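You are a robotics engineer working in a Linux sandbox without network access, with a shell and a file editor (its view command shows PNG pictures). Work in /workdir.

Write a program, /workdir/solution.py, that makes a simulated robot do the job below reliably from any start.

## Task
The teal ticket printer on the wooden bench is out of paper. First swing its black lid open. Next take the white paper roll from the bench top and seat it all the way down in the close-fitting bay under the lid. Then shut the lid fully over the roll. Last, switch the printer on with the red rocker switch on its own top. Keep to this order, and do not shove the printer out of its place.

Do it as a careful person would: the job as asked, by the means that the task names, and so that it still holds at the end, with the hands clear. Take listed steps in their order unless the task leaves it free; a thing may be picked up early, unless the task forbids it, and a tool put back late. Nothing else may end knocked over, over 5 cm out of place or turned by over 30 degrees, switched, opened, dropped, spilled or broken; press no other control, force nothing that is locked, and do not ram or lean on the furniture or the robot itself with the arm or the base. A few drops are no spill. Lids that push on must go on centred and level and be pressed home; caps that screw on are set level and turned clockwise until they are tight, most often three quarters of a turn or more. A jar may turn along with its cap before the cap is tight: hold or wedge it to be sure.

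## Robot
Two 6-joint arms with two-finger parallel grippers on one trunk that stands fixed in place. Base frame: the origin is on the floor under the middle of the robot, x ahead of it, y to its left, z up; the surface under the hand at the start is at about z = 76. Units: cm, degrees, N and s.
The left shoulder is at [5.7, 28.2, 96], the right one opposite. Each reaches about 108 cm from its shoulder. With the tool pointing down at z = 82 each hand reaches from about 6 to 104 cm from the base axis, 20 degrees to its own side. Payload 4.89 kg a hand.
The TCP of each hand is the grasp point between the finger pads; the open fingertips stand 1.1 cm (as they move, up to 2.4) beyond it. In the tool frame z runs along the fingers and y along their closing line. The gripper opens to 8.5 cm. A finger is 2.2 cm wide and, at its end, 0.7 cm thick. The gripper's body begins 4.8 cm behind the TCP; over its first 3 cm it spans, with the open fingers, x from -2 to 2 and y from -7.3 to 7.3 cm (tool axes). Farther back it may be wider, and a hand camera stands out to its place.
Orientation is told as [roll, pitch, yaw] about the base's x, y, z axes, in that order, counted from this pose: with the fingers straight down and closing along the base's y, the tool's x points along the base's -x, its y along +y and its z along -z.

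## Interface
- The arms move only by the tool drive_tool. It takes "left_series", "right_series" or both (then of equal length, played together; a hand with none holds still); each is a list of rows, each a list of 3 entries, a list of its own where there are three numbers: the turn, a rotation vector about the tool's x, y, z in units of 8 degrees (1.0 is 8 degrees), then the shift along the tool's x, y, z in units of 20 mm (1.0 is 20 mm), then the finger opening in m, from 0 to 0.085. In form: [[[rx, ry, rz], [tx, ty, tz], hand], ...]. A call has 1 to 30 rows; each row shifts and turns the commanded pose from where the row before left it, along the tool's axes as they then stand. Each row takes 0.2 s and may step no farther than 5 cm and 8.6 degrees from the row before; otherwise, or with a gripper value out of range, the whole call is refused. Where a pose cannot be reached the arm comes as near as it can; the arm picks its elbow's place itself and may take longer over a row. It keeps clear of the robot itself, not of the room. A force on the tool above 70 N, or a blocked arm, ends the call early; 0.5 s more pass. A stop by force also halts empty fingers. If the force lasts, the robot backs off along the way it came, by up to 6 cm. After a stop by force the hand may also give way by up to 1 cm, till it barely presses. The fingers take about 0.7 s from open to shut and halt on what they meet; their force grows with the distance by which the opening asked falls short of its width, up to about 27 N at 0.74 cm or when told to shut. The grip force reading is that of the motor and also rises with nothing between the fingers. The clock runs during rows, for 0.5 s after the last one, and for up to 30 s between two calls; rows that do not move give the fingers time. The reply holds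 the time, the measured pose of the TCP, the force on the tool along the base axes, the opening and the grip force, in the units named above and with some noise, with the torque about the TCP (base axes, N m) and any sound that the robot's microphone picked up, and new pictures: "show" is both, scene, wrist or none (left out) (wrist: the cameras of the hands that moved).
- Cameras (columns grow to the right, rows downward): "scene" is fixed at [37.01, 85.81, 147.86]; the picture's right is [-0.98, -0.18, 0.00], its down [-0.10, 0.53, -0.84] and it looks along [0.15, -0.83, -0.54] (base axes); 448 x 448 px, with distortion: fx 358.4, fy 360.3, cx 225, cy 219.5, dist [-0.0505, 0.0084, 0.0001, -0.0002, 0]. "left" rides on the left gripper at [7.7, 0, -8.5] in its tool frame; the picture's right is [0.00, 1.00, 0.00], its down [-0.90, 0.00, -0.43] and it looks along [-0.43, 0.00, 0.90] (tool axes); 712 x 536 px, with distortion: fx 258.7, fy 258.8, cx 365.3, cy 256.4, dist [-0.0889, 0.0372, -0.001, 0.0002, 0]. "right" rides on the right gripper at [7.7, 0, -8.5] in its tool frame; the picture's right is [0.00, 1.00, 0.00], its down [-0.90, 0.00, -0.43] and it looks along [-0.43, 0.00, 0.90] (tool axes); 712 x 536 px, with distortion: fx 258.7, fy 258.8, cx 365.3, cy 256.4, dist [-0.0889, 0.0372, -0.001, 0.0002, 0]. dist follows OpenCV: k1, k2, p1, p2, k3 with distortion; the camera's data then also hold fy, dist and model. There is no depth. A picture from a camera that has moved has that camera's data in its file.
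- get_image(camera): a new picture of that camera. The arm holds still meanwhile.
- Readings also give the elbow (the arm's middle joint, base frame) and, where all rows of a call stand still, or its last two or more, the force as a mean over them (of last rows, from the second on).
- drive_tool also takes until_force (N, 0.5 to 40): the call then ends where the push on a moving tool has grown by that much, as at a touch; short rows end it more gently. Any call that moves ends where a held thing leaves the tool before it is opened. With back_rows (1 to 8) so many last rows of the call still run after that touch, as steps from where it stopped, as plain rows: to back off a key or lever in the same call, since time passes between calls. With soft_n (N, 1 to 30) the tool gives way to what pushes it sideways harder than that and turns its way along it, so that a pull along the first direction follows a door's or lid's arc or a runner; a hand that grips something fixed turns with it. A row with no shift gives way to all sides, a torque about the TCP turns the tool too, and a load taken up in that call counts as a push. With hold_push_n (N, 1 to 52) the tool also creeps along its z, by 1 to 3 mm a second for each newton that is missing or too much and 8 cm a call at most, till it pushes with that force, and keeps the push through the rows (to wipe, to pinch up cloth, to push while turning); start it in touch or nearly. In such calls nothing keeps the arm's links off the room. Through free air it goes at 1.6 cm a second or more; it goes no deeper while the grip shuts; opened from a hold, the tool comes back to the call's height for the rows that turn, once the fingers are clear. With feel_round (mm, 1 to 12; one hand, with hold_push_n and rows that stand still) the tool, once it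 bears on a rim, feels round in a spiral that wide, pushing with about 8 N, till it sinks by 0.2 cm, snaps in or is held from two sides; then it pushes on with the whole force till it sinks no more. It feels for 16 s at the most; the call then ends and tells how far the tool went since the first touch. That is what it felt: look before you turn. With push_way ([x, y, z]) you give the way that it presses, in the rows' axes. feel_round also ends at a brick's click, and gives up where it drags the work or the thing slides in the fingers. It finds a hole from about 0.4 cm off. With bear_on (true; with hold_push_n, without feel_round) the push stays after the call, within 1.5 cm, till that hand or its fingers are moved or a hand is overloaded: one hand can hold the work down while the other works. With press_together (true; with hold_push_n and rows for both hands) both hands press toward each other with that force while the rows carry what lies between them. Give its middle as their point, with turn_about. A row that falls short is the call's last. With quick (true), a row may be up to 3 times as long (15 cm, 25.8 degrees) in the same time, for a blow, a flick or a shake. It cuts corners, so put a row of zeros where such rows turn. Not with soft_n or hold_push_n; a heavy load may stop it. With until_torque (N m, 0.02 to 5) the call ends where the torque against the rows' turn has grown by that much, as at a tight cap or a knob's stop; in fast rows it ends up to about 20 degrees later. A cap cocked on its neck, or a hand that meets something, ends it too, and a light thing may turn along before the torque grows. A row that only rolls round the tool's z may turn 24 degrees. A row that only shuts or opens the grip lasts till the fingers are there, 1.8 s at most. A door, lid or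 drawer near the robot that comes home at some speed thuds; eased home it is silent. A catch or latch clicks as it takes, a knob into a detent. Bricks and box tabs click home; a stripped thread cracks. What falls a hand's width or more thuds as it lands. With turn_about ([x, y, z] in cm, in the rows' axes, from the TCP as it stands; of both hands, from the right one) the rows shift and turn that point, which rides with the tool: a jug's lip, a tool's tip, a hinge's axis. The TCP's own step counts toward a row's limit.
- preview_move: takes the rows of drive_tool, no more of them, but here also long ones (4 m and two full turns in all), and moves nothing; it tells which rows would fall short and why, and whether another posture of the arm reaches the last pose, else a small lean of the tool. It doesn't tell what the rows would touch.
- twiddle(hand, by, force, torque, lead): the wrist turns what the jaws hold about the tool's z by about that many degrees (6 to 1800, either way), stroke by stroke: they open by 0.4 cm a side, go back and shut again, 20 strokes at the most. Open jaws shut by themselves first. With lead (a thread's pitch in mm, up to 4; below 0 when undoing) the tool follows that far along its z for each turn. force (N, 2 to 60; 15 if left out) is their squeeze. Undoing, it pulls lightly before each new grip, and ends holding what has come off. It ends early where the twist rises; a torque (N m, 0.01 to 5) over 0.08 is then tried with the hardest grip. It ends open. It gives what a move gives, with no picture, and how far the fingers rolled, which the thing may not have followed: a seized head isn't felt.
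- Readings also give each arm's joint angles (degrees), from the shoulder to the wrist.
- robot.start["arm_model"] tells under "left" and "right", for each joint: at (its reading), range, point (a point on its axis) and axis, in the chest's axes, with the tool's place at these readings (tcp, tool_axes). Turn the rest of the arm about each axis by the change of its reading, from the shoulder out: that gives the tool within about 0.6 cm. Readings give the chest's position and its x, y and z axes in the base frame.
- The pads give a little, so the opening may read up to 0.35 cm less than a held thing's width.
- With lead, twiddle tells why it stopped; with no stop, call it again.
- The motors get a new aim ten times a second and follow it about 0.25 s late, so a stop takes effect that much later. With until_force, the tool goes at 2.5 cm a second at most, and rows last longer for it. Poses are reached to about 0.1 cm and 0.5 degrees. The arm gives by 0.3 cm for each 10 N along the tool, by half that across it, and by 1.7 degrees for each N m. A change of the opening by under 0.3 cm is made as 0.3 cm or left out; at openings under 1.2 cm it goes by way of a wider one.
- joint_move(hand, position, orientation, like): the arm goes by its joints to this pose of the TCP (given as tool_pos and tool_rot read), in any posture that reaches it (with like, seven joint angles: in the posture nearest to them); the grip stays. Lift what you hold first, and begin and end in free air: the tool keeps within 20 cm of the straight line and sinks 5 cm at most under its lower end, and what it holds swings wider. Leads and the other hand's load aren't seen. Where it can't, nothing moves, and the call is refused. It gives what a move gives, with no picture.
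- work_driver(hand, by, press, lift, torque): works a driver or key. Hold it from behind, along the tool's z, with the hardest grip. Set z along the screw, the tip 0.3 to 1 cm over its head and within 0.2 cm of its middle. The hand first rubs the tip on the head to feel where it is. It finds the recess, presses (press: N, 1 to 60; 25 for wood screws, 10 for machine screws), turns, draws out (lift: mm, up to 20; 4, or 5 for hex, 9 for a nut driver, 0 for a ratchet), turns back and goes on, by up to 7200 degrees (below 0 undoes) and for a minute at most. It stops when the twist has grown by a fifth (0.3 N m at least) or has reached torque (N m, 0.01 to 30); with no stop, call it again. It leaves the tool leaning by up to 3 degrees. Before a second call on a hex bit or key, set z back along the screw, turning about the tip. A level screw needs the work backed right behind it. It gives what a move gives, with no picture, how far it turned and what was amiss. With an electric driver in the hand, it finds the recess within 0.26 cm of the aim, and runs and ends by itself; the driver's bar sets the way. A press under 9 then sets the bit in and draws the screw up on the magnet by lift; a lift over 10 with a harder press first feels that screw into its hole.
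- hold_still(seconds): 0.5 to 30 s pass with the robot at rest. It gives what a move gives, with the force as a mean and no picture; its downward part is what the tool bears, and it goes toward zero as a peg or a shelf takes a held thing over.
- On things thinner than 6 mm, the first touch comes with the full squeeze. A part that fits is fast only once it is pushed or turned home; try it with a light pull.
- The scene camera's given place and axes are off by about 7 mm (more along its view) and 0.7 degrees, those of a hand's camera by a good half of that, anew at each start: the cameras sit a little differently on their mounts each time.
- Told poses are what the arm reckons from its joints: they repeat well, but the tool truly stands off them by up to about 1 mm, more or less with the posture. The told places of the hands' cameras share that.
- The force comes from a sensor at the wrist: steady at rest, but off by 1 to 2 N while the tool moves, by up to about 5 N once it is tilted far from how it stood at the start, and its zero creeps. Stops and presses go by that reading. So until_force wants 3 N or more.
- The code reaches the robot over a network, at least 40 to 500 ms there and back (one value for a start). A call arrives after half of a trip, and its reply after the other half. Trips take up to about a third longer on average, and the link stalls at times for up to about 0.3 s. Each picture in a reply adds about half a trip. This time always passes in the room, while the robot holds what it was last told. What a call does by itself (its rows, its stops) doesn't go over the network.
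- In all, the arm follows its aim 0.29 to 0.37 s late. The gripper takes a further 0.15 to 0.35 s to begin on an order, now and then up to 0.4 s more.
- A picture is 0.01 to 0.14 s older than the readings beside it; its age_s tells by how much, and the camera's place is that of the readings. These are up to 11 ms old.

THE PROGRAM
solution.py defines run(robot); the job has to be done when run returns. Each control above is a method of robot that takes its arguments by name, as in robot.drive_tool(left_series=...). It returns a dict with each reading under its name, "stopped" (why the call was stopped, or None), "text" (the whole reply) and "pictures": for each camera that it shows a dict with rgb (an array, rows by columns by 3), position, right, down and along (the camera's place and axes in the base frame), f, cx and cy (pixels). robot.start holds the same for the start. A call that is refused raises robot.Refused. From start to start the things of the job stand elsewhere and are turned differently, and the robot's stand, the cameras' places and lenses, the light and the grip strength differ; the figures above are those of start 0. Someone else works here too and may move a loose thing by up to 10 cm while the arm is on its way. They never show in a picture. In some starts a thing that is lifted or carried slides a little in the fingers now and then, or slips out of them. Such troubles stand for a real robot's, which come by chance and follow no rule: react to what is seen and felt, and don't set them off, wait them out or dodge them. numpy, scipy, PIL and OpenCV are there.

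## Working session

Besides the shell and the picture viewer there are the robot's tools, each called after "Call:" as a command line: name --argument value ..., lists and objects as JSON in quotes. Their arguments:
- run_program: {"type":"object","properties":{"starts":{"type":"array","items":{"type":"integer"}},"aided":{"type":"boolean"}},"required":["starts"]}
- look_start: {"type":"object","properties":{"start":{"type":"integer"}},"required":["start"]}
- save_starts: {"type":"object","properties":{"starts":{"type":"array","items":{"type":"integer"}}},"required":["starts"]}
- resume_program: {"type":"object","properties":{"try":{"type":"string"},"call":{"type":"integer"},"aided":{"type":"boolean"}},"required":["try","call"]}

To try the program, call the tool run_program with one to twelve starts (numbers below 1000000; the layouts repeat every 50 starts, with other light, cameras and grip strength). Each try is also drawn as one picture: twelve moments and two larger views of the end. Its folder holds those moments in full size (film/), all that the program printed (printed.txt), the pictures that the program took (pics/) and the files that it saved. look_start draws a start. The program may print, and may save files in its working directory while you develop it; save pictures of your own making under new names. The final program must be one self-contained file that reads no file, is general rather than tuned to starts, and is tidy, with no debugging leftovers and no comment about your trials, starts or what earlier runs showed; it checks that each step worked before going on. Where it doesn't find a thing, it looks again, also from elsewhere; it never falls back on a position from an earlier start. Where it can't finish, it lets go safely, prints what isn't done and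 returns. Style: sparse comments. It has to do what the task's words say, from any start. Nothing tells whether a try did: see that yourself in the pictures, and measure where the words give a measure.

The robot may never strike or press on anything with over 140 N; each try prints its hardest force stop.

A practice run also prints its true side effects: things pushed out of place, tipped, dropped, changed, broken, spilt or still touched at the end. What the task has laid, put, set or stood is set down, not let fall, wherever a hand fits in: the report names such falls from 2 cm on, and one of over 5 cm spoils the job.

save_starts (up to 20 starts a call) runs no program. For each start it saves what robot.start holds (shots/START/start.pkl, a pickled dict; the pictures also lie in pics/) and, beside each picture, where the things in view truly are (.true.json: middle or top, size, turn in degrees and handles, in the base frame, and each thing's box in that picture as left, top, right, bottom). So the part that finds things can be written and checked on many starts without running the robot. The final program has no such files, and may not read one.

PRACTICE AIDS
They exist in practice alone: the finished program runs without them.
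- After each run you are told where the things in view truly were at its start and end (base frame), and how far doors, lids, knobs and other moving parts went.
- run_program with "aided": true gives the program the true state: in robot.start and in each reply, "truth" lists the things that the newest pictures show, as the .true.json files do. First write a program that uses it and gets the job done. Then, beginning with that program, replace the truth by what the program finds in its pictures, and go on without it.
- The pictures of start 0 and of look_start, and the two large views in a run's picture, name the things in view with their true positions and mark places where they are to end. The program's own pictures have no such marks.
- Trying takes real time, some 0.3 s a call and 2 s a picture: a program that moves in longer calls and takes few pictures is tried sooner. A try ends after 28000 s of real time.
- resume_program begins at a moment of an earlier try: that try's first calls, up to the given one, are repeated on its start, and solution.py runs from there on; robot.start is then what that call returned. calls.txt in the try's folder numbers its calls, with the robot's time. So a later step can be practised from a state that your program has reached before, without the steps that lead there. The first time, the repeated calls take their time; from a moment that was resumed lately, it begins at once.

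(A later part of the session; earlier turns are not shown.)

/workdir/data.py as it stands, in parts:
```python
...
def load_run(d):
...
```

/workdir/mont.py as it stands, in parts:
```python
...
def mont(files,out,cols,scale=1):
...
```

```bash
cd /workdir && sed -n 150,400p runs/025_start112/dbg.txt | grep -v "^= spot_roll (0, None)" | sed "s/{'printer lid'.*'ticket roll': //; s/, 'printer switch'.*//" | cut -c1-140
```

```text
= pick_roll False 
  l 204.7 jaws<back_off p=[69.9, 9.99, 84.54] F=[-1.0, 1.3, 1.1] w=8.51 e=[ 0.02 -0.02  0.18]   
  l 208.1 back_off<load_roll p=[74.87, 11.25, 96.06] F=[-1.1, 1.1, 0.8] w=8.51 e=[-0.04  0.02  0.11]   
PIC 21 load_roll ([65.7, 9.0, 79.2], 91)
  l 215.4 inspect<load_roll p=[80.26, 12.36, 103.37] F=[-0.6, -0.1, -0.5] w=8.51 e=[0.04 0.05 0.02]   
PIC 22 inspect<load_roll ([65.7, 9.0, 79.2], 91)
= track 1.00 Printer[94.72 16.35 85.35] 15.48
= inspect 98 
= is_seated False 
  l 220.2 load_roll p=[80.26, 12.34, 98.34] F=[0.4, 0.3, 0.1] w=8.51 e=[-0.   -0.01 -0.01]   
= spot_roll (0.83, Roll[65.61  9.   79.14][-0.97 -0.24  0.  ]) 
= spot_roll (0.56, Roll[64.05  7.85 79.14][-0.45  0.89  0.  ]) 
  r 223.8 views_around<find_roll p=[48.01, -11.97, 156.02] F=[0.6, -0.2, -2.8] w=0.0 e=[0.01 0.03 0.02]   
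  l 228.3 views_around<find_roll p=[50.0, 19.88, 109.98] F=[0.5, 0.1, -0.7] w=8.51 e=[-0.   -0.12 -0.02]   
PIC 23 views_around<find_roll ([65.7, 9.0, 79.2], 91)
= spot_roll (0.36, Roll[65.52 72.58 79.35][0. 0. 1.]) 
= spot_roll (0.57, Roll[65.9   9.46 79.14][ 0.98 -0.21  0.  ]) 
  l 234.0 views_around<find_roll p=[44.94, 10.03, 110.07] F=[1.0, 0.2, 0.6] w=8.51 e=[-0.06  0.03  0.07]   
PIC 24 views_around<find_roll ([65.7, 9.0, 79.2], 91)
= spot_roll (0.63, Roll[ 51.67 -15.28  79.15][ 1.   -0.04 -0.  ]) 
  l 239.4 views_around<find_roll p=[70.0, 15.03, 111.96] F=[-0.6, -0.7, -0.3] w=8.51 e=[-0.    0.03 -0.04]   
PIC 25 views_around<find_roll ([65.7, 9.0, 79.2], 91)
= spot_roll (0.95, Roll[65.65  8.9  79.13][0.97 0.23 0.  ]) 
= find_roll Roll[65.65  8.9  79.13][0.97 0.23 0.  ] 
  l 244.5 pick_roll<load_roll p=[54.59, 6.34, 94.27] F=[0.2, -0.3, -0.4] w=8.51 e=[-0.05  0.08  0.09]   
PIC 26 pick_roll<load_roll ([65.7, 9.0, 79.2], 91)
= fit (Roll[65.72  8.92 79.16][0.97 0.23 0.  ], 0.99)
= spot_roll (0.26, Roll[58.64  7.04 79.35][0. 0. 1.]) 
= spot_roll (0.60, Roll[68.59  9.28 79.15][-0.17  0.99  0.  ]) 
= pick_roll False 
  l 247.6 jaws<back_off p=[54.59, 6.34, 94.27] F=[0.2, -0.1, -0.4] w=8.51 e=[0. 0. 0.]   
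  l 249.8 back_off<load_roll p=[53.44, 6.04, 95.87] F=[0.4, 0.2, -0.8] w=8.51 e=[-0.02 -0.02 -0.08]   
PIC 27 load_roll ([65.7, 9.0, 79.2], 91)
  l 257.0 inspect<load_roll p=[80.28, 12.32, 103.45] F=[0.1, -0.5, -0.8] w=8.51 e=[ 0.02 -0.03  0.1 ]   
PIC 28 inspect<load_roll ([65.7, 9.0, 79.2], 91)
= track 1.00 Printer[94.71 16.3  85.35] 15.45
= inspect 98 
= is_seated False 
  l 261.8 load_roll p=[80.25, 12.33, 98.36] F=[0.4, 0.0, -0.1] w=8.51 e=[0.   0.03 0.01]   
= spot_roll (0.26, Roll[58.61  6.92 79.35][ 0. -0.  1.]) 
= spot_roll (0.60, Roll[68.21  9.11 79.15][-0.06  1.    0.  ]) 
= spot_roll (0.81, Roll[65.49  8.94 79.14][-0.97 -0.24  0.  ]) 
  r 265.7 views_around<find_roll p=[47.99, -11.94, 156.02] F=[1.0, -0.4, -2.7] w=0.0 e=[-0.01  0.06  0.02]   
  l 270.2 views_around<find_roll p=[50.0, 19.94, 109.96] F=[0.3, 0.0, 0.1] w=8.51 e=[ 0.   -0.06 -0.04]   
PIC 29 views_around<find_roll ([65.7, 9.0, 79.2], 91)
= spot_roll (0.54, Roll[65.54  9.46 79.14][ 0.98 -0.21  0.  ]) 
  l 275.7 views_around<find_roll p=[45.02, 10.01, 110.03] F=[1.0, 0.1, 0.2] w=8.51 e=[0.02 0.01 0.03]   
PIC 30 views_around<find_roll ([65.7, 9.0, 79.2], 91)
= spot_roll (0.63, Roll[ 51.66 -15.21  79.15][ 1.   -0.03 -0.  ]) 
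  l 281.2 views_around<find_roll p=[70.0, 14.98, 112.04] F=[-0.1, -0.4, -0.4] w=8.51 e=[-0.   -0.02  0.04]   
PIC 31 views_around<find_roll ([65.7, 9.0, 79.2], 91)
= spot_roll (0.92, Roll[65.66  8.9  79.14][0.97 0.24 0.  ]) 
= find_roll Roll[65.66  8.9  79.14][0.97 0.24 0.  ] 
  l 286.2 pick_roll<load_roll p=[54.59, 6.21, 94.2] F=[0.2, 0.2, 0.1] w=8.51 e=[-0.09  0.06  0.02]   
PIC 32 pick_roll<load_roll ([65.7, 9.0, 79.2], 91)
= fit (Roll[65.72  8.92 79.16][0.97 0.23 0.  ], 0.99)
= spot_roll (0.27, Roll[58.64  6.97 79.34][0. 0. 1.]) 
= spot_roll (0.59, Roll[68.56  9.21 79.15][ 0.17 -0.99 -0.  ]) 
= pick_roll False 
  l 289.4 jaws<back_off p=[54.6, 6.22, 94.2] F=[0.0, -0.2, 0.1] w=8.51 e=[0.01 0.01 0.  ]   
  l 291.6 back_off<load_roll p=[53.41, 5.9, 95.98] F=[-0.2, 0.2, -1.2] w=8.51 e=[-0.02 -0.03  0.03]   
PIC 33 load_roll ([65.7, 9.0, 79.2], 91)
  l 299.0 inspect<load_roll p=[80.22, 12.22, 103.47] F=[-0.1, 0.0, -0.6] w=8.51 e=[-0.03 -0.08  0.12]   
PIC 34 inspect<load_roll ([65.7, 9.0, 79.2], 91)
= track 1.00 Printer[94.68 16.28 85.35] 15.39
= inspect 98 
= is_seated False 
  l 303.8 load_roll p=[80.25, 12.3, 98.35] F=[0.7, 0.4, 0.4] w=8.51 e=[0.03 0.   0.  ]   
= spot_roll (0.25, Roll[58.7   6.95 79.34][0. 0. 1.]) 
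= spot_roll (0.57, Roll[68.11  9.01 79.15][-0.12  0.99  0.  ]) 
= spot_roll (0.54, Roll[64.11  7.93 79.14][-0.42  0.91  0.  ]) 
  r 307.7 views_around<find_roll p=[47.97, -12.07, 156.0] F=[0.5, -0.8, -2.9] w=0.0 e=[-0.03 -0.07  0.  ]   
  l 312.1 views_around<find_roll p=[50.0, 19.98, 109.98] F=[0.8, -0.2, -0.5] w=8.51 e=[-0.   -0.02 -0.02]   
PIC 35 views_around<find_roll ([65.7, 9.0, 79.2], 91)
= spot_roll (0.60, Roll[65.93  9.32 79.14][ 0.97 -0.25  0.  ]) 
  l 317.7 views_around<find_roll p=[44.98, 9.98, 110.02] F=[0.9, 0.8, 0.4] w=8.51 e=[-0.02 -0.02  0.02]   
PIC 36 views_around<find_roll ([65.7, 9.0, 79.2], 91)
= spot_roll (0.70, Roll[ 51.09 -15.24  79.14][1.   0.07 0.  ]) 
  l 323.2 views_around<find_roll p=[70.01, 15.03, 111.94] F=[0.3, 0.4, -0.1] w=8.51 e=[ 0.01  0.03 -0.06]   
PIC 37 views_around<find_roll ([65.7, 9.0, 79.2], 91)
= spot_roll (0.95, Roll[65.68  8.89 79.13][0.97 0.24 0.  ]) 
= find_roll Roll[65.68  8.89 79.13][0.97 0.24 0.  ] 
  l 328.1 pick_roll<load_roll p=[54.66, 6.05, 94.21] F=[0.0, -0.5, -0.5] w=8.51 e=[-0.03 -0.09  0.03]   
PIC 38 pick_roll<load_roll ([65.7, 9.0, 79.2], 91)
= fit (Roll[65.7   8.92 79.17][0.97 0.24 0.  ], 0.96)
= spot_roll (0.22, Roll[58.64  6.89 79.35][0. 0. 1.]) 
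= spot_roll (0.62, Roll[68.2   9.15 79.15][ 0.07 -1.    0.  ]) 
= pick_roll False 
  l 331.3 jaws<back_off p=[54.67, 6.06, 94.22] F=[-0.1, -0.4, -0.5] w=8.51 e=[0.01 0.01 0.01]   
  l 333.5 back_off<load_roll p=[53.54, 5.76, 95.94] F=[0.1, -0.1, -0.9] w=8.51 e=[ 0.04 -0.   -0.01]   
PIC 39 load_roll ([65.7, 9.0, 79.2], 91)
  l 340.8 inspect<load_roll p=[80.18, 12.4, 103.34] F=[0.0, -0.9, -1.3] w=8.51 e=[-0.04  0.1  -0.01]   
PIC 40 inspect<load_roll ([65.7, 9.0, 79.2], 91)
= track 1.00 Printer[94.68 16.3  85.35] 15.38
= inspect 98 
= is_seated False 
  l 345.5 load_roll p=[80.21, 12.33, 98.34] F=[0.9, 0.1, 0.4] w=8.51 e=[-0.01  0.01 -0.01]   
= spot_roll (0.27, Roll[58.67  6.84 79.35][-0. -0.  1.]) 
= spot_roll (0.54, Roll[68.27  9.   79.14][-0.1   0.99  0.  ]) 
= spot_roll (0.55, Roll[64.09  7.86 79.15][-0.44  0.9   0.  ]) 
  r 349.3 views_around<find_roll p=[47.92, -11.95, 156.02] F=[0.9, -0.4, -2.8] w=0.0 e=[-0.08  0.05  0.02]   
  l 353.8 views_around<find_roll p=[49.97, 19.87, 110.06] F=[0.5, -0.3, -0.5] w=8.51 e=[-0.03 -0.13  0.06]   
PIC 41 views_around<find_roll ([65.7, 9.0, 79.2], 91)
= spot_roll (0.59, Roll[ 51.03 -16.81  79.14][ 0.06 -1.   -0.  ]) 
  l 359.6 views_around<find_roll p=[45.0, 9.98, 109.99] F=[1.2, 0.7, 0.2] w=8.51 e=[ 0.   -0.02 -0.01]   
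PIC 42 views_around<find_roll ([65.7, 9.0, 79.2], 91)
= spot_roll (0.63, Roll[ 51.64 -15.29  79.15][1.   0.02 0.  ]) 
  l 364.9 views_around<find_roll p=[70.0, 14.96, 112.09] F=[-0.3, -0.3, -0.1] w=8.51 e=[ 0.   -0.04  0.09]   
PIC 43 views_around<find_roll ([65.7, 9.0, 79.2], 91)
= spot_roll (0.96, Roll[65.71  8.9  79.14][0.96 0.27 0.  ]) 
= find_roll Roll[65.71  8.9  79.14][0.96 0.27 0.  ] 
  l 369.9 pick_roll<load_roll p=[54.83, 5.92, 94.07] F=[-0.4, -0.7, -0.1] w=8.51 e=[ 0.03  0.06 -0.11]   
PIC 44 pick_roll<load_roll ([65.7, 9.0, 79.2], 91)
= fit (Roll[65.78  8.94 79.17][0.97 0.23 0.  ], 0.95)
= spot_roll (0.25, Roll[58.76  6.77 79.35][-0. -0.  1.]) 
= spot_roll (0.54, Roll[68.36  9.08 79.15][-0.08  1.   -0.  ]) 
= pick_roll False 
  l 373.0 jaws<back_off p=[54.84, 5.92, 94.09] F=[-0.1, -0.6, -0.7] w=8.51 e=[0.01 0.   0.02]   
  l 375.3 back_off<load_roll p=[53.6, 5.57, 95.97] F=[-0.1, -0.4, -0.8] w=8.51 e=[0.02 0.   0.02]   
PIC 45 load_roll ([65.7, 9.0, 79.2], 91)
  l 382.6 inspect<load_roll p=[80.25, 12.21, 103.45] F=[-0.1, -0.3, -0.4] w=8.51 e=[ 0.03 -0.11  0.1 ]   
PIC 46 inspect<load_roll ([65.7, 9.0, 79.2], 91)
= track 1.00 Printer[94.7  16.31 85.35] 15.57
= inspect 98 
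= is_seated False 
  l 387.4 load_roll p=[80.27, 12.36, 98.37] F=[0.7, 0.4, 1.0] w=8.51 e=[0.02 0.07 0.02]   
= spot_roll (0.26, Roll[58.68  6.79 79.35][ 0. -0.  1.]) 
= spot_roll (0.55, Roll[67.76 10.36 79.15][-0.48  0.88 -0.  ]) 
= spot_roll (0.54, Roll[64.23  7.96 79.15][-0.39  0.92  0.  ]) 
  r 391.2 views_around<find_roll p=[48.06, -12.01, 155.98] F=[0.4, -0.7, -2.4] w=0.0 e=[ 0.06 -0.01 -0.02]   
  l 395.6 views_around<find_roll p=[50.0, 19.87, 109.94] F=[0.4, -0.5, 0.1] w=8.51 e=[ 0.   -0.13 -0.06]   
PIC 47 views_around<find_roll ([65.7, 9.0, 79.2], 91)
= spot_roll (0.68, Roll[65.2   8.73 79.15][ 0.98  0.19 -0.  ]) 
  l 401.4 views_around<find_roll p=[45.03, 9.97, 110.05] F=[0.7, 0.3, 0.1] w=8.51 e=[ 0.03 -0.03  0.05]   
PIC 48 views_around<find_roll ([65.7, 9.0, 79.2], 91)
= spot_roll (0.97, Roll[65.77  8.99 79.14][-0.97 -0.25 -0.  ]) 
= find_roll Roll[65.77  8.99 79.14][-0.97 -0.25 -0.  ] 
  l 407.7 pick_roll<load_roll p=[54.81, 6.12, 94.16] F=[0.2, -0.1, 0.1] w=8.51 e=[-0.   -0.02 -0.03]   
PIC 49 pick_roll<load_roll ([65.7, 9.0, 79.2], 91)
= fit (Roll[65.72  8.91 79.17][-0.97 -0.23 -0.  ], 0.98)
  l 414.0 pick_roll<load_roll p=[61.42, 8.06, 84.33] F=[-0.2, -0.8, -0.2] w=8.51 e=[ 0.03  0.16 -0.05] 5  
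PIC 50 pick_roll<load_roll ([65.7, 9.0, 79.2], 91)
= fit (Roll[65.6   8.92 79.26][-0.97 -0.23 -0.  ], 0.93)
  l 417.8 pick_roll<load_roll p=[64.75, 8.81, 79.55] F=[-0.3, -0.6, 0.0] w=8.51 e=[ 0.12  0.12 -0.01] 5  
PIC 51 pick_roll<load_roll ([65.7, 9.0, 79.2], 91)
= fit (Roll[65.66  8.93 79.23][-0.97 -0.23 -0.  ], 0.98)
  l 420.6 jaws<grip_roll p=[64.73, 8.81, 79.54] F=[0.1, -0.6, 0.3] w=6.34 e=[ 0.1   0.12 -0.02]   
= pick_roll True 
  l 423.3 fetch_roll<load_roll p=[64.84, 8.89, 84.0] F=[-0.2, 0.2, -2.4] w=6.34 e=[ 0.11  0.08 -0.04]   
  l 429.1 fetch_roll<load_roll p=[61.94, 7.21, 84.09] F=[1.1, 1.5, -0.2] w=6.34 e=[-0.    0.02  0.05]   
= fetch_roll False 
  l 430.9 jaws<grip_roll p=[61.93, 7.2, 84.09] F=[0.9, 1.1, -0.1] w=6.34 e=[-0.01 -0.01  0.  ]   
  l 432.8 put_aside<load_roll p=[61.93, 7.19, 84.05] F=[1.2, 1.0, -0.3] w=6.34 e=[-0.01  0.   -0.04]   
  l 434.6 jaws<grip_roll p=[61.93, 7.19, 84.05] F=[1.0, 1.3, 0.1] w=6.34 e=[0. 0. 0.]   
  l 437.5 feel<set_down p=[61.93, 7.22, 80.63] F=[1.0, 1.3, 0.5] w=6.34 e=[0. 0. 0.] 5 TOUCH 
  l 439.9 jaws<set_down p=[61.94, 7.22, 80.7] F=[1.2, 1.3, 2.1] w=6.91 e=[0.01 0.   0.07]   
= set_down Roll[61.96  6.89 79.35][0. 0. 1.] 
  l 442.2 jaws<back_off p=[61.94, 7.22, 80.7] F=[0.7, 1.0, 1.7] w=8.51 e=[0.01 0.   0.07]   
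  l 446.1 back_off<load_roll p=[63.77, 14.37, 96.03] F=[1.4, 1.7, 1.5] w=8.51 e=[-0.04  0.01  0.08]   
  l 447.9 jaws<let_go p=[63.77, 14.37, 96.01] F=[1.3, 1.6, 1.4] w=8.51 e=[ 0.    0.   -0.02]   
  l 452.9 feel<let_go p=[63.77, 14.38, 106.06] F=[1.4, 1.2, 1.5] w=8.51 e=[0.   0.01 0.05] 10  
```

```bash
cd /workdir && cat src/core.py; cat src/harness.py; cat src/debug.py
```

```text
"""Loads the ticket printer: opens its lid, seats the paper roll, shuts the lid and switches it on.

Lengths are in cm and angles in degrees. A pose is (position, axes), both in the base frame.
"""
import itertools

import cv2
import numpy as np
from scipy.spatial.transform import Rotation

X, Y, Z = np.eye(3)
DOWN = np.diag([-1.0, 1.0, -1.0])


class Failed(Exception):
    pass


def turn(axis, degrees):
    return Rotation.from_rotvec(np.radians(degrees) * np.asarray(axis, float)).as_matrix()


def rotvec(matrix):
    return np.degrees(Rotation.from_matrix(matrix).as_rotvec())


def rating_of(found):
    return found[0]


def tool(yaw, lean, spin=0):
    """Tool axes: fingers down, leaning toward the heading yaw, then spun about themselves."""
    return turn(Z, yaw) @ turn(Y, -lean) @ DOWN @ turn(Z, spin)


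class Arm:
    """One arm. Rows are relative, so the commanded pose is tracked as `aim`."""

    def __init__(self, robot, side):
        self.robot, self.side = robot, side
        self.reply = robot.start
        self.opening = 8.5
        self.aim = self.pose

    def read(self, key):
        return np.array(self.reply[f'{self.side}_{key}'], float)

    @property
    def pos(self):
        return self.read('tool_pos')

    @property
    def axes(self):
        return Rotation.from_euler('xyz', self.read('tool_rot'), degrees=True).as_matrix() @ DOWN

    @property
    def pose(self):
        return self.pos, self.axes

    @property
    def width(self):
        return float(self.read('grip_width'))

    def still(self, count):
        return [[[0, 0, 0], [0, 0, 0], self.opening / 100]] * count

    def rows(self, path, step, angle):
        pos, axes = self.aim
        rows = []
        for goal, goal_axes in path:
            shift, spin = goal - pos, rotvec(axes.T @ goal_axes)
            n = int(np.ceil(max(np.linalg.norm(shift) / step, np.linalg.norm(spin) / angle, 1)))
            for _ in range(n):
                rows.append([(spin / n / 8).tolist(), (axes.T @ shift / n / 2).tolist(), self.opening / 100])
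                axes = axes @ turn(spin, 1 / n)
            pos = goal
        return rows

    def reaches(self, *path):
        reply = self.robot.preview_move(**{f'{self.side}_series': self.rows(path, 400, 360)})
        return 'every row is in reach' in reply['text']

    def route(self, *path):
        """The path, or None; the wrist is unwound first where the short way round would meet its stop."""
        pos, axes = self.aim
        unwound = pos, axes @ turn(Z, self.read('joint angles')[-1])
        return next((way for way in (path, (unwound, *path)) if self.reaches(*way)), None)

    def send(self, rows, **options):
        """Plays the rows; tells whether all of them ran."""
        for i in range(0, len(rows), 30):
            self.reply = self.robot.drive_tool(**{f'{self.side}_series': rows[i:i + 30]}, **options)
            if self.reply['stopped'] or 'out of reach' in self.reply['text']:
                self.aim = self.pose
                return False
            for spin, shift, _ in rows[i:i + 30]:
                pos, axes = self.aim
                self.aim = pos + 2 * axes @ shift, axes @ turn(spin, 8)
        return True

    def travel(self, *path, step=4.0, opening=None):
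        """A move through free air; tells whether the hand arrived."""
        path = self.route(*path)
        if not path:
            raise Failed(f"a pose is out of the {self.side} arm's reach")
        if opening is not None:
            self.opening = opening
        ran = self.send(self.rows(path, step, 7.5) + self.still(2))
        self.aim = self.pose
        goal, axes = path[-1]
        return ran and np.linalg.norm(goal - self.pos) < 1 and np.linalg.norm(rotvec(axes.T @ self.axes)) < 4

    def go(self, *path, **options):
        if not self.travel(*path, **options):
            raise Failed(f'the {self.side} hand was stopped on its way')

    def follow(self, path, step=1.0, **options):
        return self.send(self.rows(path, step, 4), **options)

    def nudge(self, shift, step=1.0, **options):
        return self.follow([(self.aim[0] + shift, self.aim[1])], step, **options)

    def feel(self, goal, force=4, step=0.3):
        """Creeps toward the goal; tells whether something was touched on the way."""
        return not self.nudge(goal - self.aim[0], step, until_force=force)

    def jaws(self, opening):
        self.opening = opening
        self.send(self.still(4))
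        return self.width

    def picture(self):
        return self.robot.get_image(camera=self.side)['pictures'][self.side]


# ---- practice-only fault injection ----
import os
SCEN = os.environ.get('X') or 'SCENARIOS'
rng = np.random.default_rng()
scen = rng.choice(SCEN.split(',')); dbg('SCEN', scen); state = dict(n=0, done=False)
_carry = Job.carry
def carry(s, *path, step):
    h = s.hand; k = state['n']; state['n'] += 1
    if not state['done'] and scen in ('drop1', 'drop2') and k == int(scen[-1]):
        state['done'] = True
        rows = h.rows(path, step, 7.5); cut = int(len(rows) * rng.uniform(.15, .9)); dbg('DROP at', cut, len(rows))
        h.send(rows[:cut] + [[r[0], r[1], .072] for r in rows[cut:cut + 3]]); h.jaws(0); h.aim = h.pose
        return False
    if not state['done'] and scen == 'lay' and k == 1:
        state['done'] = True
        while True:
            hd = rng.choice([rng.uniform(-125, -20), rng.uniform(-135, -105), rng.uniform(60, 100)]);  p = np.array([rng.uniform(40, 58), s.printer.origin[1] + rng.uniform(-14, 8), 88])
            out = backed((p - 9 * Z, tool(hd, -62)), 12)
            if h.route((p + 4 * Z, tool(hd, 0)), (p, tool(hd, -62)), (p - 9 * Z, tool(hd, -62)), out, (out[0] + 12 * Z, tool(hd, 0))) and out[0][0] > 38 and out[0][0] < 62: break
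        h.go((p + 4 * Z, tool(hd, 0))); h.go((p, tool(hd, -62))); s.set_down(); h.jaws(8.5); h.go(out, (out[0] + 12 * Z, tool(hd, 0))); h.jaws(0)
        dbg('LAID', hd, p); return False
    return _carry(s, *path, step=step)
Job.carry = carry
if scen.startswith('move'):
    a = rng.uniform(0, 6.28); D = np.array([np.cos(a), np.sin(a), 0]) * rng.uniform(2, 10); dbg('MOVE', D)
    _find = Job.find_roll; _fit2 = Roll.fitted; state['fake'] = int(scen[-1])
    def find_roll(s, views):
        r = _find(s, views)
        if not state['done']:
            state['done'] = True; v = s.look((np.array([45, 10, 110.]), tool(-80, 20))); r = s.see_roll(v) or r; r.centre += D
        return r
    def fitted(s, *a, **k):
        if sys._getframe(1).f_code.co_name != 'pick_roll': return _fit2(s, *a, **k)
        state['fake'] -= 1
        r = (s, 1.0) if state['fake'] >= 0 else _fit2(s, *a, **k); dbg('= fit', _show(r)); return r
    Job.find_roll = find_roll; Roll.fitted = fitted

if scen == 'lean':
    _pick = Job.pick_roll
    def pick_roll(s, roll, choice):
        if not state['done']: state['done'] = True; choice = 3
        return _pick(s, roll, choice)
    Job.pick_roll = pick_roll


# ---- practice-only logging ----
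import pickle, sys, traceback, time
_F = open('dbg.txt', 'w'); LOG = []; TR = {}
np.set_printoptions(precision=2, suppress=True, linewidth=200)
def dbg(*a): print(*a, file=_F, flush=True)
def _chain():
    f, names = sys._getframe(2), []
    while f and len(names) < 6:
        if f.f_code.co_name not in ('wrapped', 'go', 'travel', 'follow', 'nudge', 'run', '_run', 'look', 'carry', 'send', 'send2'): names.append(f.f_code.co_name)
        if f.f_code.co_name == 'run': break
        f = f.f_back
    return '<'.join(names[:2])
_send = Arm.send
def send(s, rows, **o):
    ok = _send(s, rows, **o); r = s.reply; n = s.side
    ex = [l for l in r['text'].split('\n') if not l.startswith(('left_', 'right_', 'chest', 't:', 'left joints', 'right joints', 'stopped in row'))]
    st = (r['stopped'] or '')
    st = 'TOUCH' if 'changed by as much' in st else st
    dbg(f"  {n[0]} {r['t']} {_chain()} p={r[n+'_tool_pos']} F={r[n+'_wrist_force']} w={r[n+'_grip_width']} e={(s.pos-s.aim[0]).round(2)} {o.get('until_force','')} {st}", ex or '')
    return ok
Arm.send = send
def picture(s):
    r = s.robot.get_image(camera=s.side); p = r['pictures'][s.side]
    T = {t['name']: t for t in r.get('truth') or []}
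    LOG.append(dict(tag=_chain(), pic={k: v for k, v in p.items() if k != 'rgb'}, truth=T, pos=s.pos, axes=s.axes, width=s.width))
    dbg('PIC', len(LOG) - 1, _chain(), {k: (t['centre'], t.get('now', t.get('tilt'))) for k, t in T.items() if k in ('printer lid', 'ticket roll', 'printer switch')})
    return p
Arm.picture = picture
def _show(x):
    if isinstance(x, tuple): return '(' + ', '.join(_show(y) for y in x) + ')'
    if isinstance(x, Roll): return f'Roll{x.centre}{x.axes[:, 2]}'
    if isinstance(x, Printer): return f'Printer{x.origin} {x.yaw:.2f}'
    if isinstance(x, View): return 'view'
    if isinstance(x, (float, np.floating)): return f'{x:.2f}'
    return str(x)
def _wrap(fn, self_too=False):
    def wrapped(*a, **k):
        r = fn(*a, **k); dbg('=', fn.__name__, a[0].lid if fn.__name__ == 'inspect' else _show(r), _show(a[0]) if self_too else ''); return r
    return wrapped
for _n in ('touch', 'press', 'pull_catch', 'inspect', 'pick_roll', 'held_roll', 'fetch_roll', 'seat_roll', 'set_down', 'find_roll', 'is_seated', 'measure_printer', 'open_lid', 'load_roll', 'shut_lid', 'switch_on'):
    if hasattr(Job, _n): setattr(Job, _n, _wrap(getattr(Job, _n)))
for _n in ('survey', 'track'): setattr(Printer, _n, _wrap(getattr(Printer, _n), True))
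_fitted = Roll.fitted
def fitted(s, *a, **k):
    r = _fitted(s, *a, **k)
    if sys._getframe(1).f_code.co_name == 'pick_roll': dbg('= fit', _show(r))
    return r
Roll.fitted = fitted
spot_roll = _wrap(spot_roll); spot_printer = _wrap(spot_printer)
_run = run
def run(robot):
    try: _run(robot)
    except Exception: dbg(traceback.format_exc()); raise
    finally: pickle.dump(LOG, open('log.pkl', 'wb'))
```

```bash
cd /workdir && cat src/vision.py; cat data.py; cat mont.py; ls runs/025_start112 runs/025_start112/pics | head -80
```

```text
def unit(vectors):
    return vectors / np.maximum(np.linalg.norm(vectors, axis=-1, keepdims=True), 1e-9)


def grid(xs, ys, z):
    return np.array([(x, y, z) for x in xs for y in ys], float)


def balanced(rgb):
    """Takes out the camera's colour cast, going by the bench's wood: the warmest of what fills a picture."""
    pixels = rgb[::4, ::4].reshape(-1, 3) + 4
    pixels = pixels[pixels[:, 1] > 0.5 * np.percentile(pixels[:, 1], 80)]
    warmth = pixels[:, 0] / pixels[:, 2]
    low, high = np.percentile(warmth, (75, 95))
    wood = np.median(pixels[(warmth >= low) & (warmth <= high)], 0)
    return rgb * np.float32(np.clip(wood[1] / wood * [1.2, 1, 0.74], 0.75, 1.3))


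class View:
    """A picture and its camera. `jaws` is the opening of the hand that carries the camera, if any."""

    def __init__(self, picture, jaws=None, mount=np.zeros(6)):
        self.rgb = balanced(cv2.GaussianBlur(np.float32(picture['rgb']), (0, 0), 0.7))
        self.jaws = jaws
        self.told = np.array(picture['position']), np.array([picture[k] for k in ('right', 'down', 'along')]).T
        self.focal = np.array([picture['f'], picture.get('fy', picture['f'])])
        self.centre = np.array([picture['cx'], picture['cy']])
        self.dist = picture.get('dist', [0] * 5)
        self.remount(mount)

    def remount(self, mount):
        """Corrects the told place by a shift and a turn in the camera's own axes."""
        pos, axes = self.told
        self.eye, self.axes = pos + axes @ mount[:3], axes @ turn(mount[3:], 1)

    def flatten(self, points):
        local = (points - self.eye) @ self.axes
        return local[..., :2] / np.maximum(local[..., 2:], 0.01)

    def distort(self, xy):
        k1, k2, p1, p2, k3 = self.dist
        x, y = np.moveaxis(np.clip(xy, -2.2, 2.2), -1, 0)
        r2 = np.minimum(x * x + y * y, 4.5)
        gain = 1 + r2 * (k1 + r2 * (k2 + r2 * k3))
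        return np.stack([x * gain + 2 * p1 * x * y + p2 * (r2 + 2 * x * x),
                         y * gain + 2 * p2 * x * y + p1 * (r2 + 2 * y * y)], -1)

    def project(self, points):
        return self.distort(self.flatten(points)) * self.focal + self.centre

    def on_level(self, pixel, z):
        seen = xy = (np.asarray(pixel) - self.centre) / self.focal
        for _ in range(12):
            xy = xy + seen - self.distort(xy)
        ray = self.axes @ [*xy, 1]
        return self.eye + ray * (z - self.eye[2]) / min(ray[2], -1e-3)

    def shows(self, points):
        pixels = self.project(points)
        inside = ((pixels > 3) & (pixels < np.array(self.rgb.shape[1::-1]) - 4)).all(-1)
        if self.jaws is None:
            return inside
        x, y = np.moveaxis(self.flatten(points), -1, 0)
        return inside & ~((y > 0.08 + 0.008 * self.jaws) & ((abs(x) > 0.042 * self.jaws) | (y > 0.65)))

    def sample(self, pixels):
        flat = np.float32(pixels).reshape(len(pixels), -1, 2)
        colours = cv2.remap(self.rgb, flat, None, cv2.INTER_LINEAR, borderMode=cv2.BORDER_REPLICATE)
        return colours.reshape(*pixels.shape[:-1], 3)

    def colours(self, points):
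        return self.sample(self.project(points))

    def edges(self, points, tangents, reach):
        """For each point of an outline: the image normal, the nearby edge's pixel and its strength."""
        pixels = self.project(points)
        along = unit(self.project(points + 0.05 * tangents) - pixels)
        normal = along[:, ::-1] * [1, -1]
        steps = np.arange(-reach - 1, reach + 1.1, 0.5)
        line = pixels[:, None] + steps[:, None] * normal[:, None]
        profile = np.sqrt(sum(self.sample(line + k * along[:, None]) for k in (-2, 0, 2)) / 3)
        slope = np.linalg.norm(profile[:, 4:] - profile[:, :-4], axis=-1)
        peak = np.pad((slope[:, 1:-1] >= slope[:, 2:]) & (slope[:, 1:-1] >= slope[:, :-2]), ((0, 0), (1, 1)))
        rating = peak * np.sqrt(slope) * np.exp(-(steps[2:-2] / reach) ** 2)
        best, rows = rating.argmax(1), np.arange(len(points))
        return normal, line[rows, best + 2], (slope * peak)[rows, best]


def fit_outline(views, outline, place, start, prior, spread, reaches):
    """Fits parameters so that a model's outline lies on the pictures' edges.

    outline(view, params) gives the visible points and tangents in the model's frame, place(params) that
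    frame's origin and axes. Returns the parameters and, for each view, the share of its outline that was met.
    """
    params = np.array(start, float)
    for reach in reaches:
        origin, axes = place(params)
        found = []
        for view in views:
            points, tangents = outline(view, params)
            keep = view.shows(origin + points @ axes.T)
            if keep.sum() < 20:
                return params, [0.0] * len(views)
            points, tangents = points[keep], tangents[keep]
            normal, pixels, strength = view.edges(origin + points @ axes.T, tangents @ axes.T, reach)
            found.append((view, points, normal, pixels, strength > 0.5))

        def misses(params):
            origin, axes = place(params)
            return [np.where(clear, ((view.project(origin + points @ axes.T) - pixels) * normal).sum(1), 99)
                    for view, points, normal, pixels, clear in found]

        for _ in range(4):
            miss = np.concatenate(misses(params))
            slopes = np.array([np.concatenate(misses(params + 0.01 * e)) - miss for e in np.eye(len(params))]) / 0.01
            weighted = slopes * 0.2 / (1 + (miss / (0.3 * reach)) ** 2) ** 2
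            stiffness = 1 / np.square(spread)
            params = params - np.linalg.solve(weighted @ slopes.T + np.diag(stiffness),
                                              weighted @ miss + stiffness * (params - prior))
    return params, [float(np.mean(abs(miss) < 2)) for miss in misses(params)]


def box_edges(box, eye, top=False):
    """Points and tangents on a box's silhouette as seen from eye, with `top` on all of its top's rim too."""
    box = np.array(box, float)
    facing = np.array([eye < box[0], eye > box[1]])
    points, tangents = [], []
    for axis, i, j in itertools.product(range(3), (0, 1), (0, 1)):
        a, b = (axis + 1) % 3, (axis + 2) % 3
        low, high = box[:, axis]
        line = np.zeros((max(3, int((high - low) / 0.6)), 3))
        line[:, a], line[:, b] = box[i, a], box[j, b]
        line[:, axis] = np.linspace(low + 0.35, high - 0.35, len(line))
        if top and axis < 2:
            wanted = line[0, 2] == box[1, 2]
        else:
            wanted = facing[i, a] != facing[j, b]
        if wanted:
            points += list(line)
            tangents += [np.eye(3)[axis]] * len(line)
    return np.reshape(points, (-1, 3)), np.reshape(tangents, (-1, 3))


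def behind(box, eye, points):
    sight = np.where(abs(points - eye) < 1e-6, 1e-6, points - eye)
    cuts = (np.array(box)[:, None] - eye) / sight
    enter, leave = cuts.min(0).max(1), cuts.max(0).min(1)
    return (enter < leave - 0.003) & (enter < 0.99) & (leave > 0)


class Printer:
    """Its frame: origin on the middle of the lid's hinge, x toward the back, y to the left, z up."""

    HINGE_HEIGHT = 9.4
    BODY = [(-18, -6.8, -9.4), (0, 6.8, -0.6)]
    LID = [(-12.03, -6.72, -0.5), (0, 6.72, 0.47)]
    BAY = [(-12.03, -4.24, -8.2), (-1.12, 4.24, -0.6)]
    ROCKER = [(-16.33, 3.25, -0.6), (-14.07, 4.78, 0)]

    def __init__(self, origin, yaw):
        self.origin, self.yaw = np.array(origin, float), float(yaw)

    @property
    def axes(self):
        return turn(Z, self.yaw)

    def at(self, *point, lid=0):
        return self.origin + self.axes @ turn(Y, lid) @ point

    def local(self, point):
        return (point - self.origin) @ self.axes

    def lid_outline(self, eye, angle):
        swing = turn(Y, angle)
        points, tangents = (part @ swing.T for part in box_edges(self.LID, eye @ swing))
        keep = ~behind(self.BODY, eye, points)
        return points[keep], tangents[keep]

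    def outline(self, view, angle):
        eye, swing = self.local(view.eye), turn(Y, angle)
        parts = [box_edges(self.BODY, eye, top=True), box_edges(self.ROCKER, eye)]
        if angle > 45:
            parts.append(box_edges(self.BAY, eye, top=True))
        points, tangents = (np.vstack(part) for part in zip(*parts))
        keep = ~behind(self.BODY, eye, points) & ~behind(self.LID, eye @ swing, points @ swing)
        if angle > 0:
            return points[keep], tangents[keep]
        keep &= points[:, 0] < self.LID[0][0]
        lid_points, lid_tangents = self.lid_outline(eye, 0)
        return np.vstack([points[keep], lid_points]), np.vstack([tangents[keep], lid_tangents])

    def survey(self, views, height_doubt):
        """Fits the shut printer and the camera's mount to views from several sides."""
        def place(params):
            self.origin, self.yaw = params[:3], params[3]
            for view in views:
                view.remount(params[4:])
            return self.origin, self.axes

        start = np.r_[self.origin, self.yaw, np.zeros(6)]
        params, shares = fit_outline(views, lambda view, _: self.outline(view, 0), place, start, start,
                                     [3, 3, height_doubt, 10, 0.4, 0.4, 0.7, 0.3, 0.3, 0.3],
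                                     (60, 48, 36, 28, 28, 20, 14, 9, 5, 3, 3))
        return params[4:], min(shares)

    def track(self, view, angle):
        """Refits its place on the bench; keeps the old one where the picture doesn't bear the new one out."""
        def place(params):
            return np.r_[params[:2], self.origin[2]], turn(Z, params[2])

        start = np.r_[self.origin[:2], self.yaw]
        params, (share,) = fit_outline([view], lambda view, _: self.outline(view, angle), place, start, start,
                                       [1, 1, 4], (14, 8, 5, 3))
        if share > 0.55:
            self.origin, self.yaw = place(params)[0], params[2]
        return share

    def lid_angle(self, view):
        """The angle at which the lid's face is dark up to its rim and no farther."""
        eye = self.local(view.eye)

        def rating(angle):
            points, tangents = (part @ self.axes.T for part in self.lid_outline(eye, angle))
            keep = view.shows(points + self.origin)
            if keep.sum() < 12:
                return 0
            points, tangents = points[keep] + self.origin, tangents[keep]
            pixels = view.project(points)
            normal = unit(view.project(points + 0.05 * tangents) - pixels)[:, ::-1] * [1, -1]
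            inward = view.project(points + 0.02 * (self.at(-6, 0, 0, lid=angle) - points)) - pixels
            normal *= np.sign((normal * inward).sum(1, keepdims=True))
            inner, outer = (view.sample(pixels + k * normal).max(1) + 5 for k in (4, -4))
            return np.clip(np.log(outer / inner), -0.5, 0.5).sum() / (len(points) + 8)

        ratings = [rating(angle) for angle in range(102)]
        return int(np.argmax(ratings)), max(ratings)


def spot_printer(view, bench, angle=0):
    """Looks for a red rocker on a teal deck beside a black lid. Returns a rating up to 1 and the printer."""
    deck = np.vstack([grid((-17.1, -15, -13), (-5.6, -0.6, 1.8, 5.8), -0.6), grid((-17.1, -13), (-3, 4), -0.6)])
    lid = grid((-10.5, -8, -5, -2), (-5.2, -2, 2, 5.2), 0.5) @ turn(Y, -angle)
    rocker = np.mean(Printer.ROCKER, 0)
    red, green, blue = np.moveaxis(view.rgb + 4, -1, 0)
    _, _, stats, centres = cv2.connectedComponentsWithStats(np.uint8((red > 1.6 * green) & (red > 1.5 * blue)
                                                                     & (green < 1.35 * blue) & (red > 60)))
    best = 0, None
    for area, centre in zip(stats[1:, 4], centres[1:]):
        spot = view.on_level(centre, bench + Printer.HINGE_HEIGHT + rocker[2])
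        size = area * (np.linalg.norm(spot - view.eye) / view.focal[0]) ** 2
        if area < 4 or not 0.3 < size < 9 or np.linalg.norm(spot[:2]) > 130:
            continue
        yaws = np.arange(-180, 180, 2)
        points = spot + np.array([(np.vstack([deck, lid]) - rocker) @ turn(Z, -yaw) for yaw in yaws])
        r, g, b = np.moveaxis(view.colours(points) + 4, -1, 0)
        tint, shown, n = (g - r) / (g + r), view.shows(points), len(deck)
        teal = (shown & (tint > 0.05) & (b < 1.45 * g))[:, :n]
        black = (shown & (abs(tint) < 0.06))[:, n:] & (g[:, n:] < 0.85 * np.median(g[:, :n], 1, keepdims=True))
        ratings = teal.mean(1) * black.mean(1)
        if ratings.max() > best[0]:
            yaw = np.angle(ratings ** 4 @ np.exp(1j * np.radians(yaws)), deg=True)
            best = ratings.max(), Printer(spot - turn(Z, yaw) @ rocker, yaw)
    return best
import pickle,glob,json,numpy as np,cv2,os
def load_run(d):
    L=pickle.load(open(d+'/log.pkl','rb'))
    pics=[(f,json.load(open(f))) for f in sorted(glob.glob(d+'/pics/*_left.json')) if '/000_' not in f]
    k=0
    for e in L:
        while np.abs(np.array(pics[k][1]['position'])-e['pic']['position']).max()>.02: k+=1
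        e['file']=pics[k][0][:-5]+'.png';k+=1
        e['pic']['rgb']=cv2.imread(e['file'])[...,::-1].copy()
    return L
def runs(pat='runs/013_*'): return sorted(glob.glob(pat),key=lambda d:int(d.split('start')[1]))
def get(L,tag): return [e for e in L if e['tag']==tag][-1]
if __name__=='__main__':
    import sys
    from mont import mont
    mont([get(load_run(d),sys.argv[1])['file'] for d in runs()],'v/m.png',4,.65)
import sys,cv2,numpy as np
def mont(files,out,cols,scale=1):
    ims=[cv2.imread(f) if isinstance(f,str) else f for f in files]
    ims=[cv2.resize(i,None,fx=scale,fy=scale,interpolation=cv2.INTER_AREA if scale<1 else cv2.INTER_CUBIC) for i in ims]
    h=max(i.shape[0] for i in ims);w=max(i.shape[1] for i in ims)
    rows=(len(ims)+cols-1)//cols
    M=np.zeros((rows*h,cols*w,3),np.uint8)
    for k,i in enumerate(ims):
        M[k//cols*h:k//cols*h+i.shape[0],k%cols*w:k%cols*w+i.shape[1]]=i
    cv2.imwrite(out,M)
if __name__=='__main__':
    mont(sys.argv[4:],sys.argv[1],int(sys.argv[2]),float(sys.argv[3]))
runs/025_start112:
calls.txt
dbg.txt
film
film.png
log.pkl
pics
printed.txt
solution.py

runs/025_start112/pics:
000_left.json
000_left.png
000_right.json
000_right.png
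000_scene.json
000_scene.png
004_left.json
004_left.png
008_left.json
008_left.png
011_left.json
011_left.png
051_left.json
051_left.png
068_left.json
068_left.png
080_left.json
080_left.png
083_left.json
083_left.png
085_left.json
085_left.png
093_left.json
093_left.png
102_left.json
102_left.png
105_left.json
105_left.png
111_scene.json
111_scene.png
115_left.json
115_left.png
120_left.json
120_left.png
124_left.json
124_left.png
129_left.json
129_left.png
133_left.json
133_left.png
137_left.json
137_left.png
142_scene.json
142_scene.png
146_left.json
146_left.png
151_left.json
151_left.png
156_left.json
156_left.png
159_left.json
159_left.png
163_left.json
163_left.png
167_left.json
167_left.png
172_scene.json
172_scene.png
176_left.json
176_left.png
180_left.json
180_left.png
185_left.json
185_left.png
189_left.json
189_left.png
194_left.json
194_left.png
197_left.json
```

```bash
cd /workdir && python -c "
from data import *
from mont import mont
L=load_run('runs/025_start112')
mont([L[i]['file'] for i in (9,13,14,19,20,48)],'v/m.png',3,.75)
"
```

```text
(no output)
```

View /workdir/v/m.png

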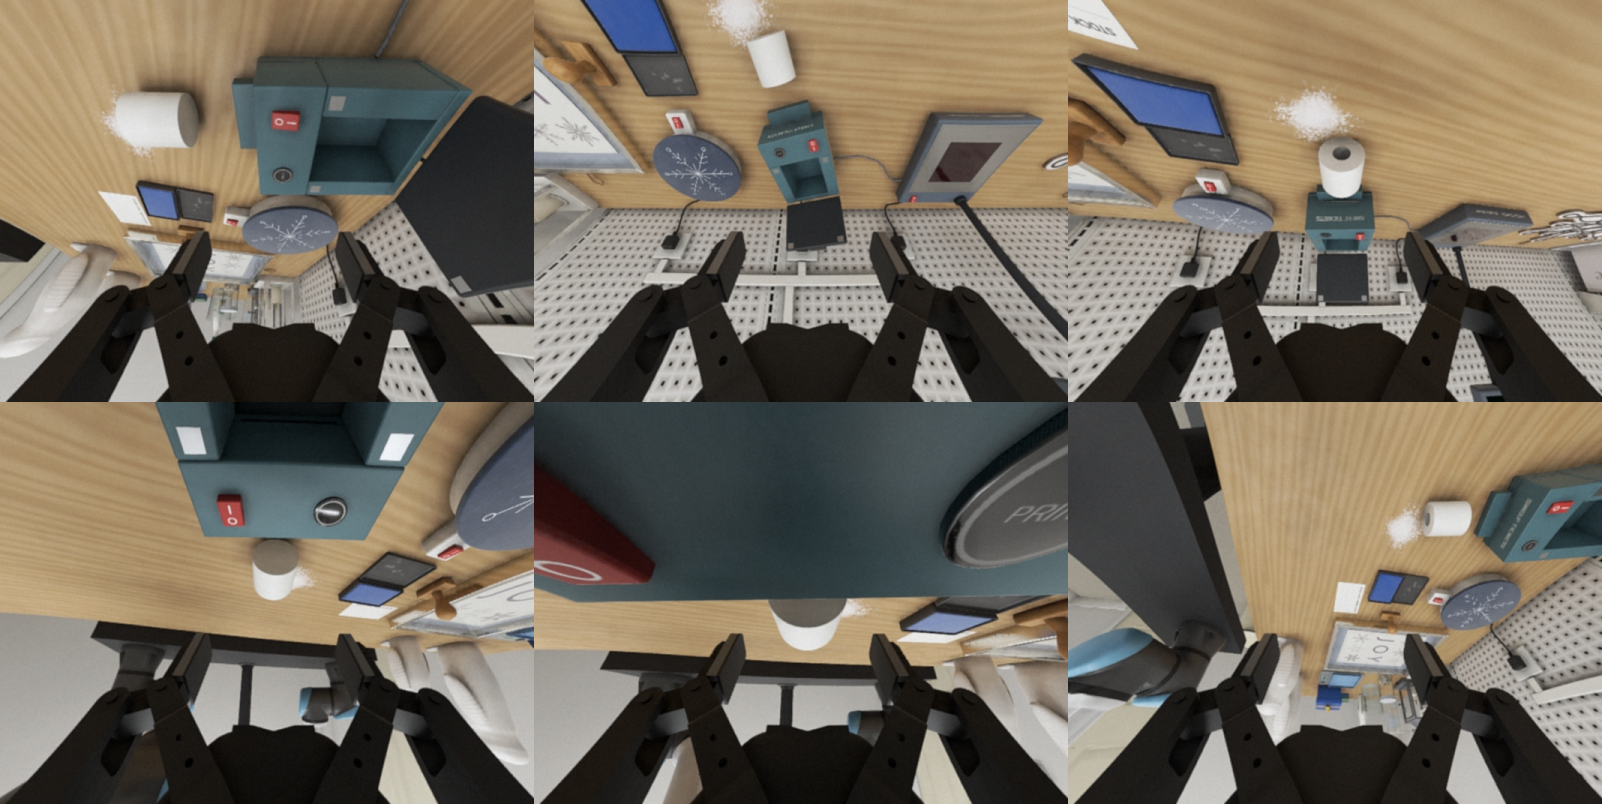

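```bash
cd /workdir && cat t_ly4.py; cat t_ly2.py | head -30; ls -d runs/0* | sed 's/_start.*//' | sort | uniq -c
```

```text
from t_ly2 import *
from multiprocessing import Pool
import pickle
cv2.setNumThreads(1)
ok=lambda p:5<p[0]<115 and abs(p[1])<80
def do(d):
    L=load_run(d);o=[]
    for i,e in enumerate(L):
        t=e['truth'].get('ticket roll')
        if not t or t.get('tilt',0)<60 or t['centre'][2]>80 or e['pos'][2]<90: continue
        v=View(e['pic'],e['width'],mount_of(d));c=np.array(t['centre']);t0=time.time();r,ro=spot_roll(v,lying_guesses(v,76),ok)
        o.append((round(float(r),2),d[5:]+f'#{i}',bool(v.shows(c+4.7*np.array([X,-X,Y,-Y])).all()),ro is not None and bool(np.linalg.norm(ro.centre-c)<.8),round(time.time()-t0,1)))
    return o
def st(s):
    S=pickle.load(open(f'shots/{s}/start.pkl','rb'));T={t['name']:t for f in glob.glob(f'shots/{s}/pics/*.true.json') for t in json.load(open(f))['things']};o=[]
    for k in('left','right'):
        v=View(S['pictures'][k],8.5);r,ro=spot_roll(v,lying_guesses(v,76),ok)
        o.append((round(float(r),2),f'{s}{k[0]}',ro and round(float(np.linalg.norm(ro.centre-T['ticket roll']['centre'])))))
    return o
if __name__=='__main__':
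    P=Pool(2);O=sum(P.map(do,sorted(glob.glob('runs/02[0-3]_*'))),[])
    print('full',sorted(o for o in O if o[2])[:8]);print('false',sorted(o for o in O if not o[3])[::-1][:6]);print(max(o[4] for o in O))
    print(sorted(sum(P.map(st,range(40)),[]))[::-1][:10])
from lib import *
from data import *
import sys,json,time,re
def mount_of(d):
    l=[x for x in open(d+'/dbg.txt') if x.startswith('= survey')][-1]
    return np.array(l.split('[')[1].split(']')[0].split(),float)
if __name__=='__main__':
  for d in sys.argv[1:]:
    L=load_run(d)
    for i,e in enumerate(L):
        t=e['truth'].get('ticket roll')
        if not t or t.get('tilt',0)<60: continue
        v=View(e['pic'],e['width'],mount_of(d)); t0=time.time()
        r,ro=spot_roll(v,t['centre'][2]-3.2,lambda p:5<p[0]<115 and abs(p[1])<80,True)
        print(d[5:],i,e['tag'],t['centre'],bool(v.shows(np.array(t['centre']))),round(r,2),ro and (ro.centre.round(2),int(bearing(ro.axes[:,2]))),round(time.time()-t0,2))
    for f in sorted(glob.glob(d+'/pics/*_scene.json'))[1:]:
        p=json.load(open(f));p['rgb']=cv2.imread(f[:-5]+'.png')[...,::-1].copy()
        r,ro=spot_roll(View(p),76,lambda p:5<p[0]<115 and abs(p[1])<80,True);print(f,round(r,2),ro and (ro.centre.round(2),int(bearing(ro.axes[:,2]))))
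      1 runs/003
      1 runs/004
      1 runs/005
      1 runs/006
      1 runs/007
      1 runs/008
      1 runs/009
      2 runs/010
      1 runs/011
      1 runs/012
     12 runs/013
      2 runs/014
     12 runs/015
      6 runs/016
      3 runs/020
      4 runs/021
      4 runs/022
      4 runs/023
      8 runs/024
      7 runs/025
```

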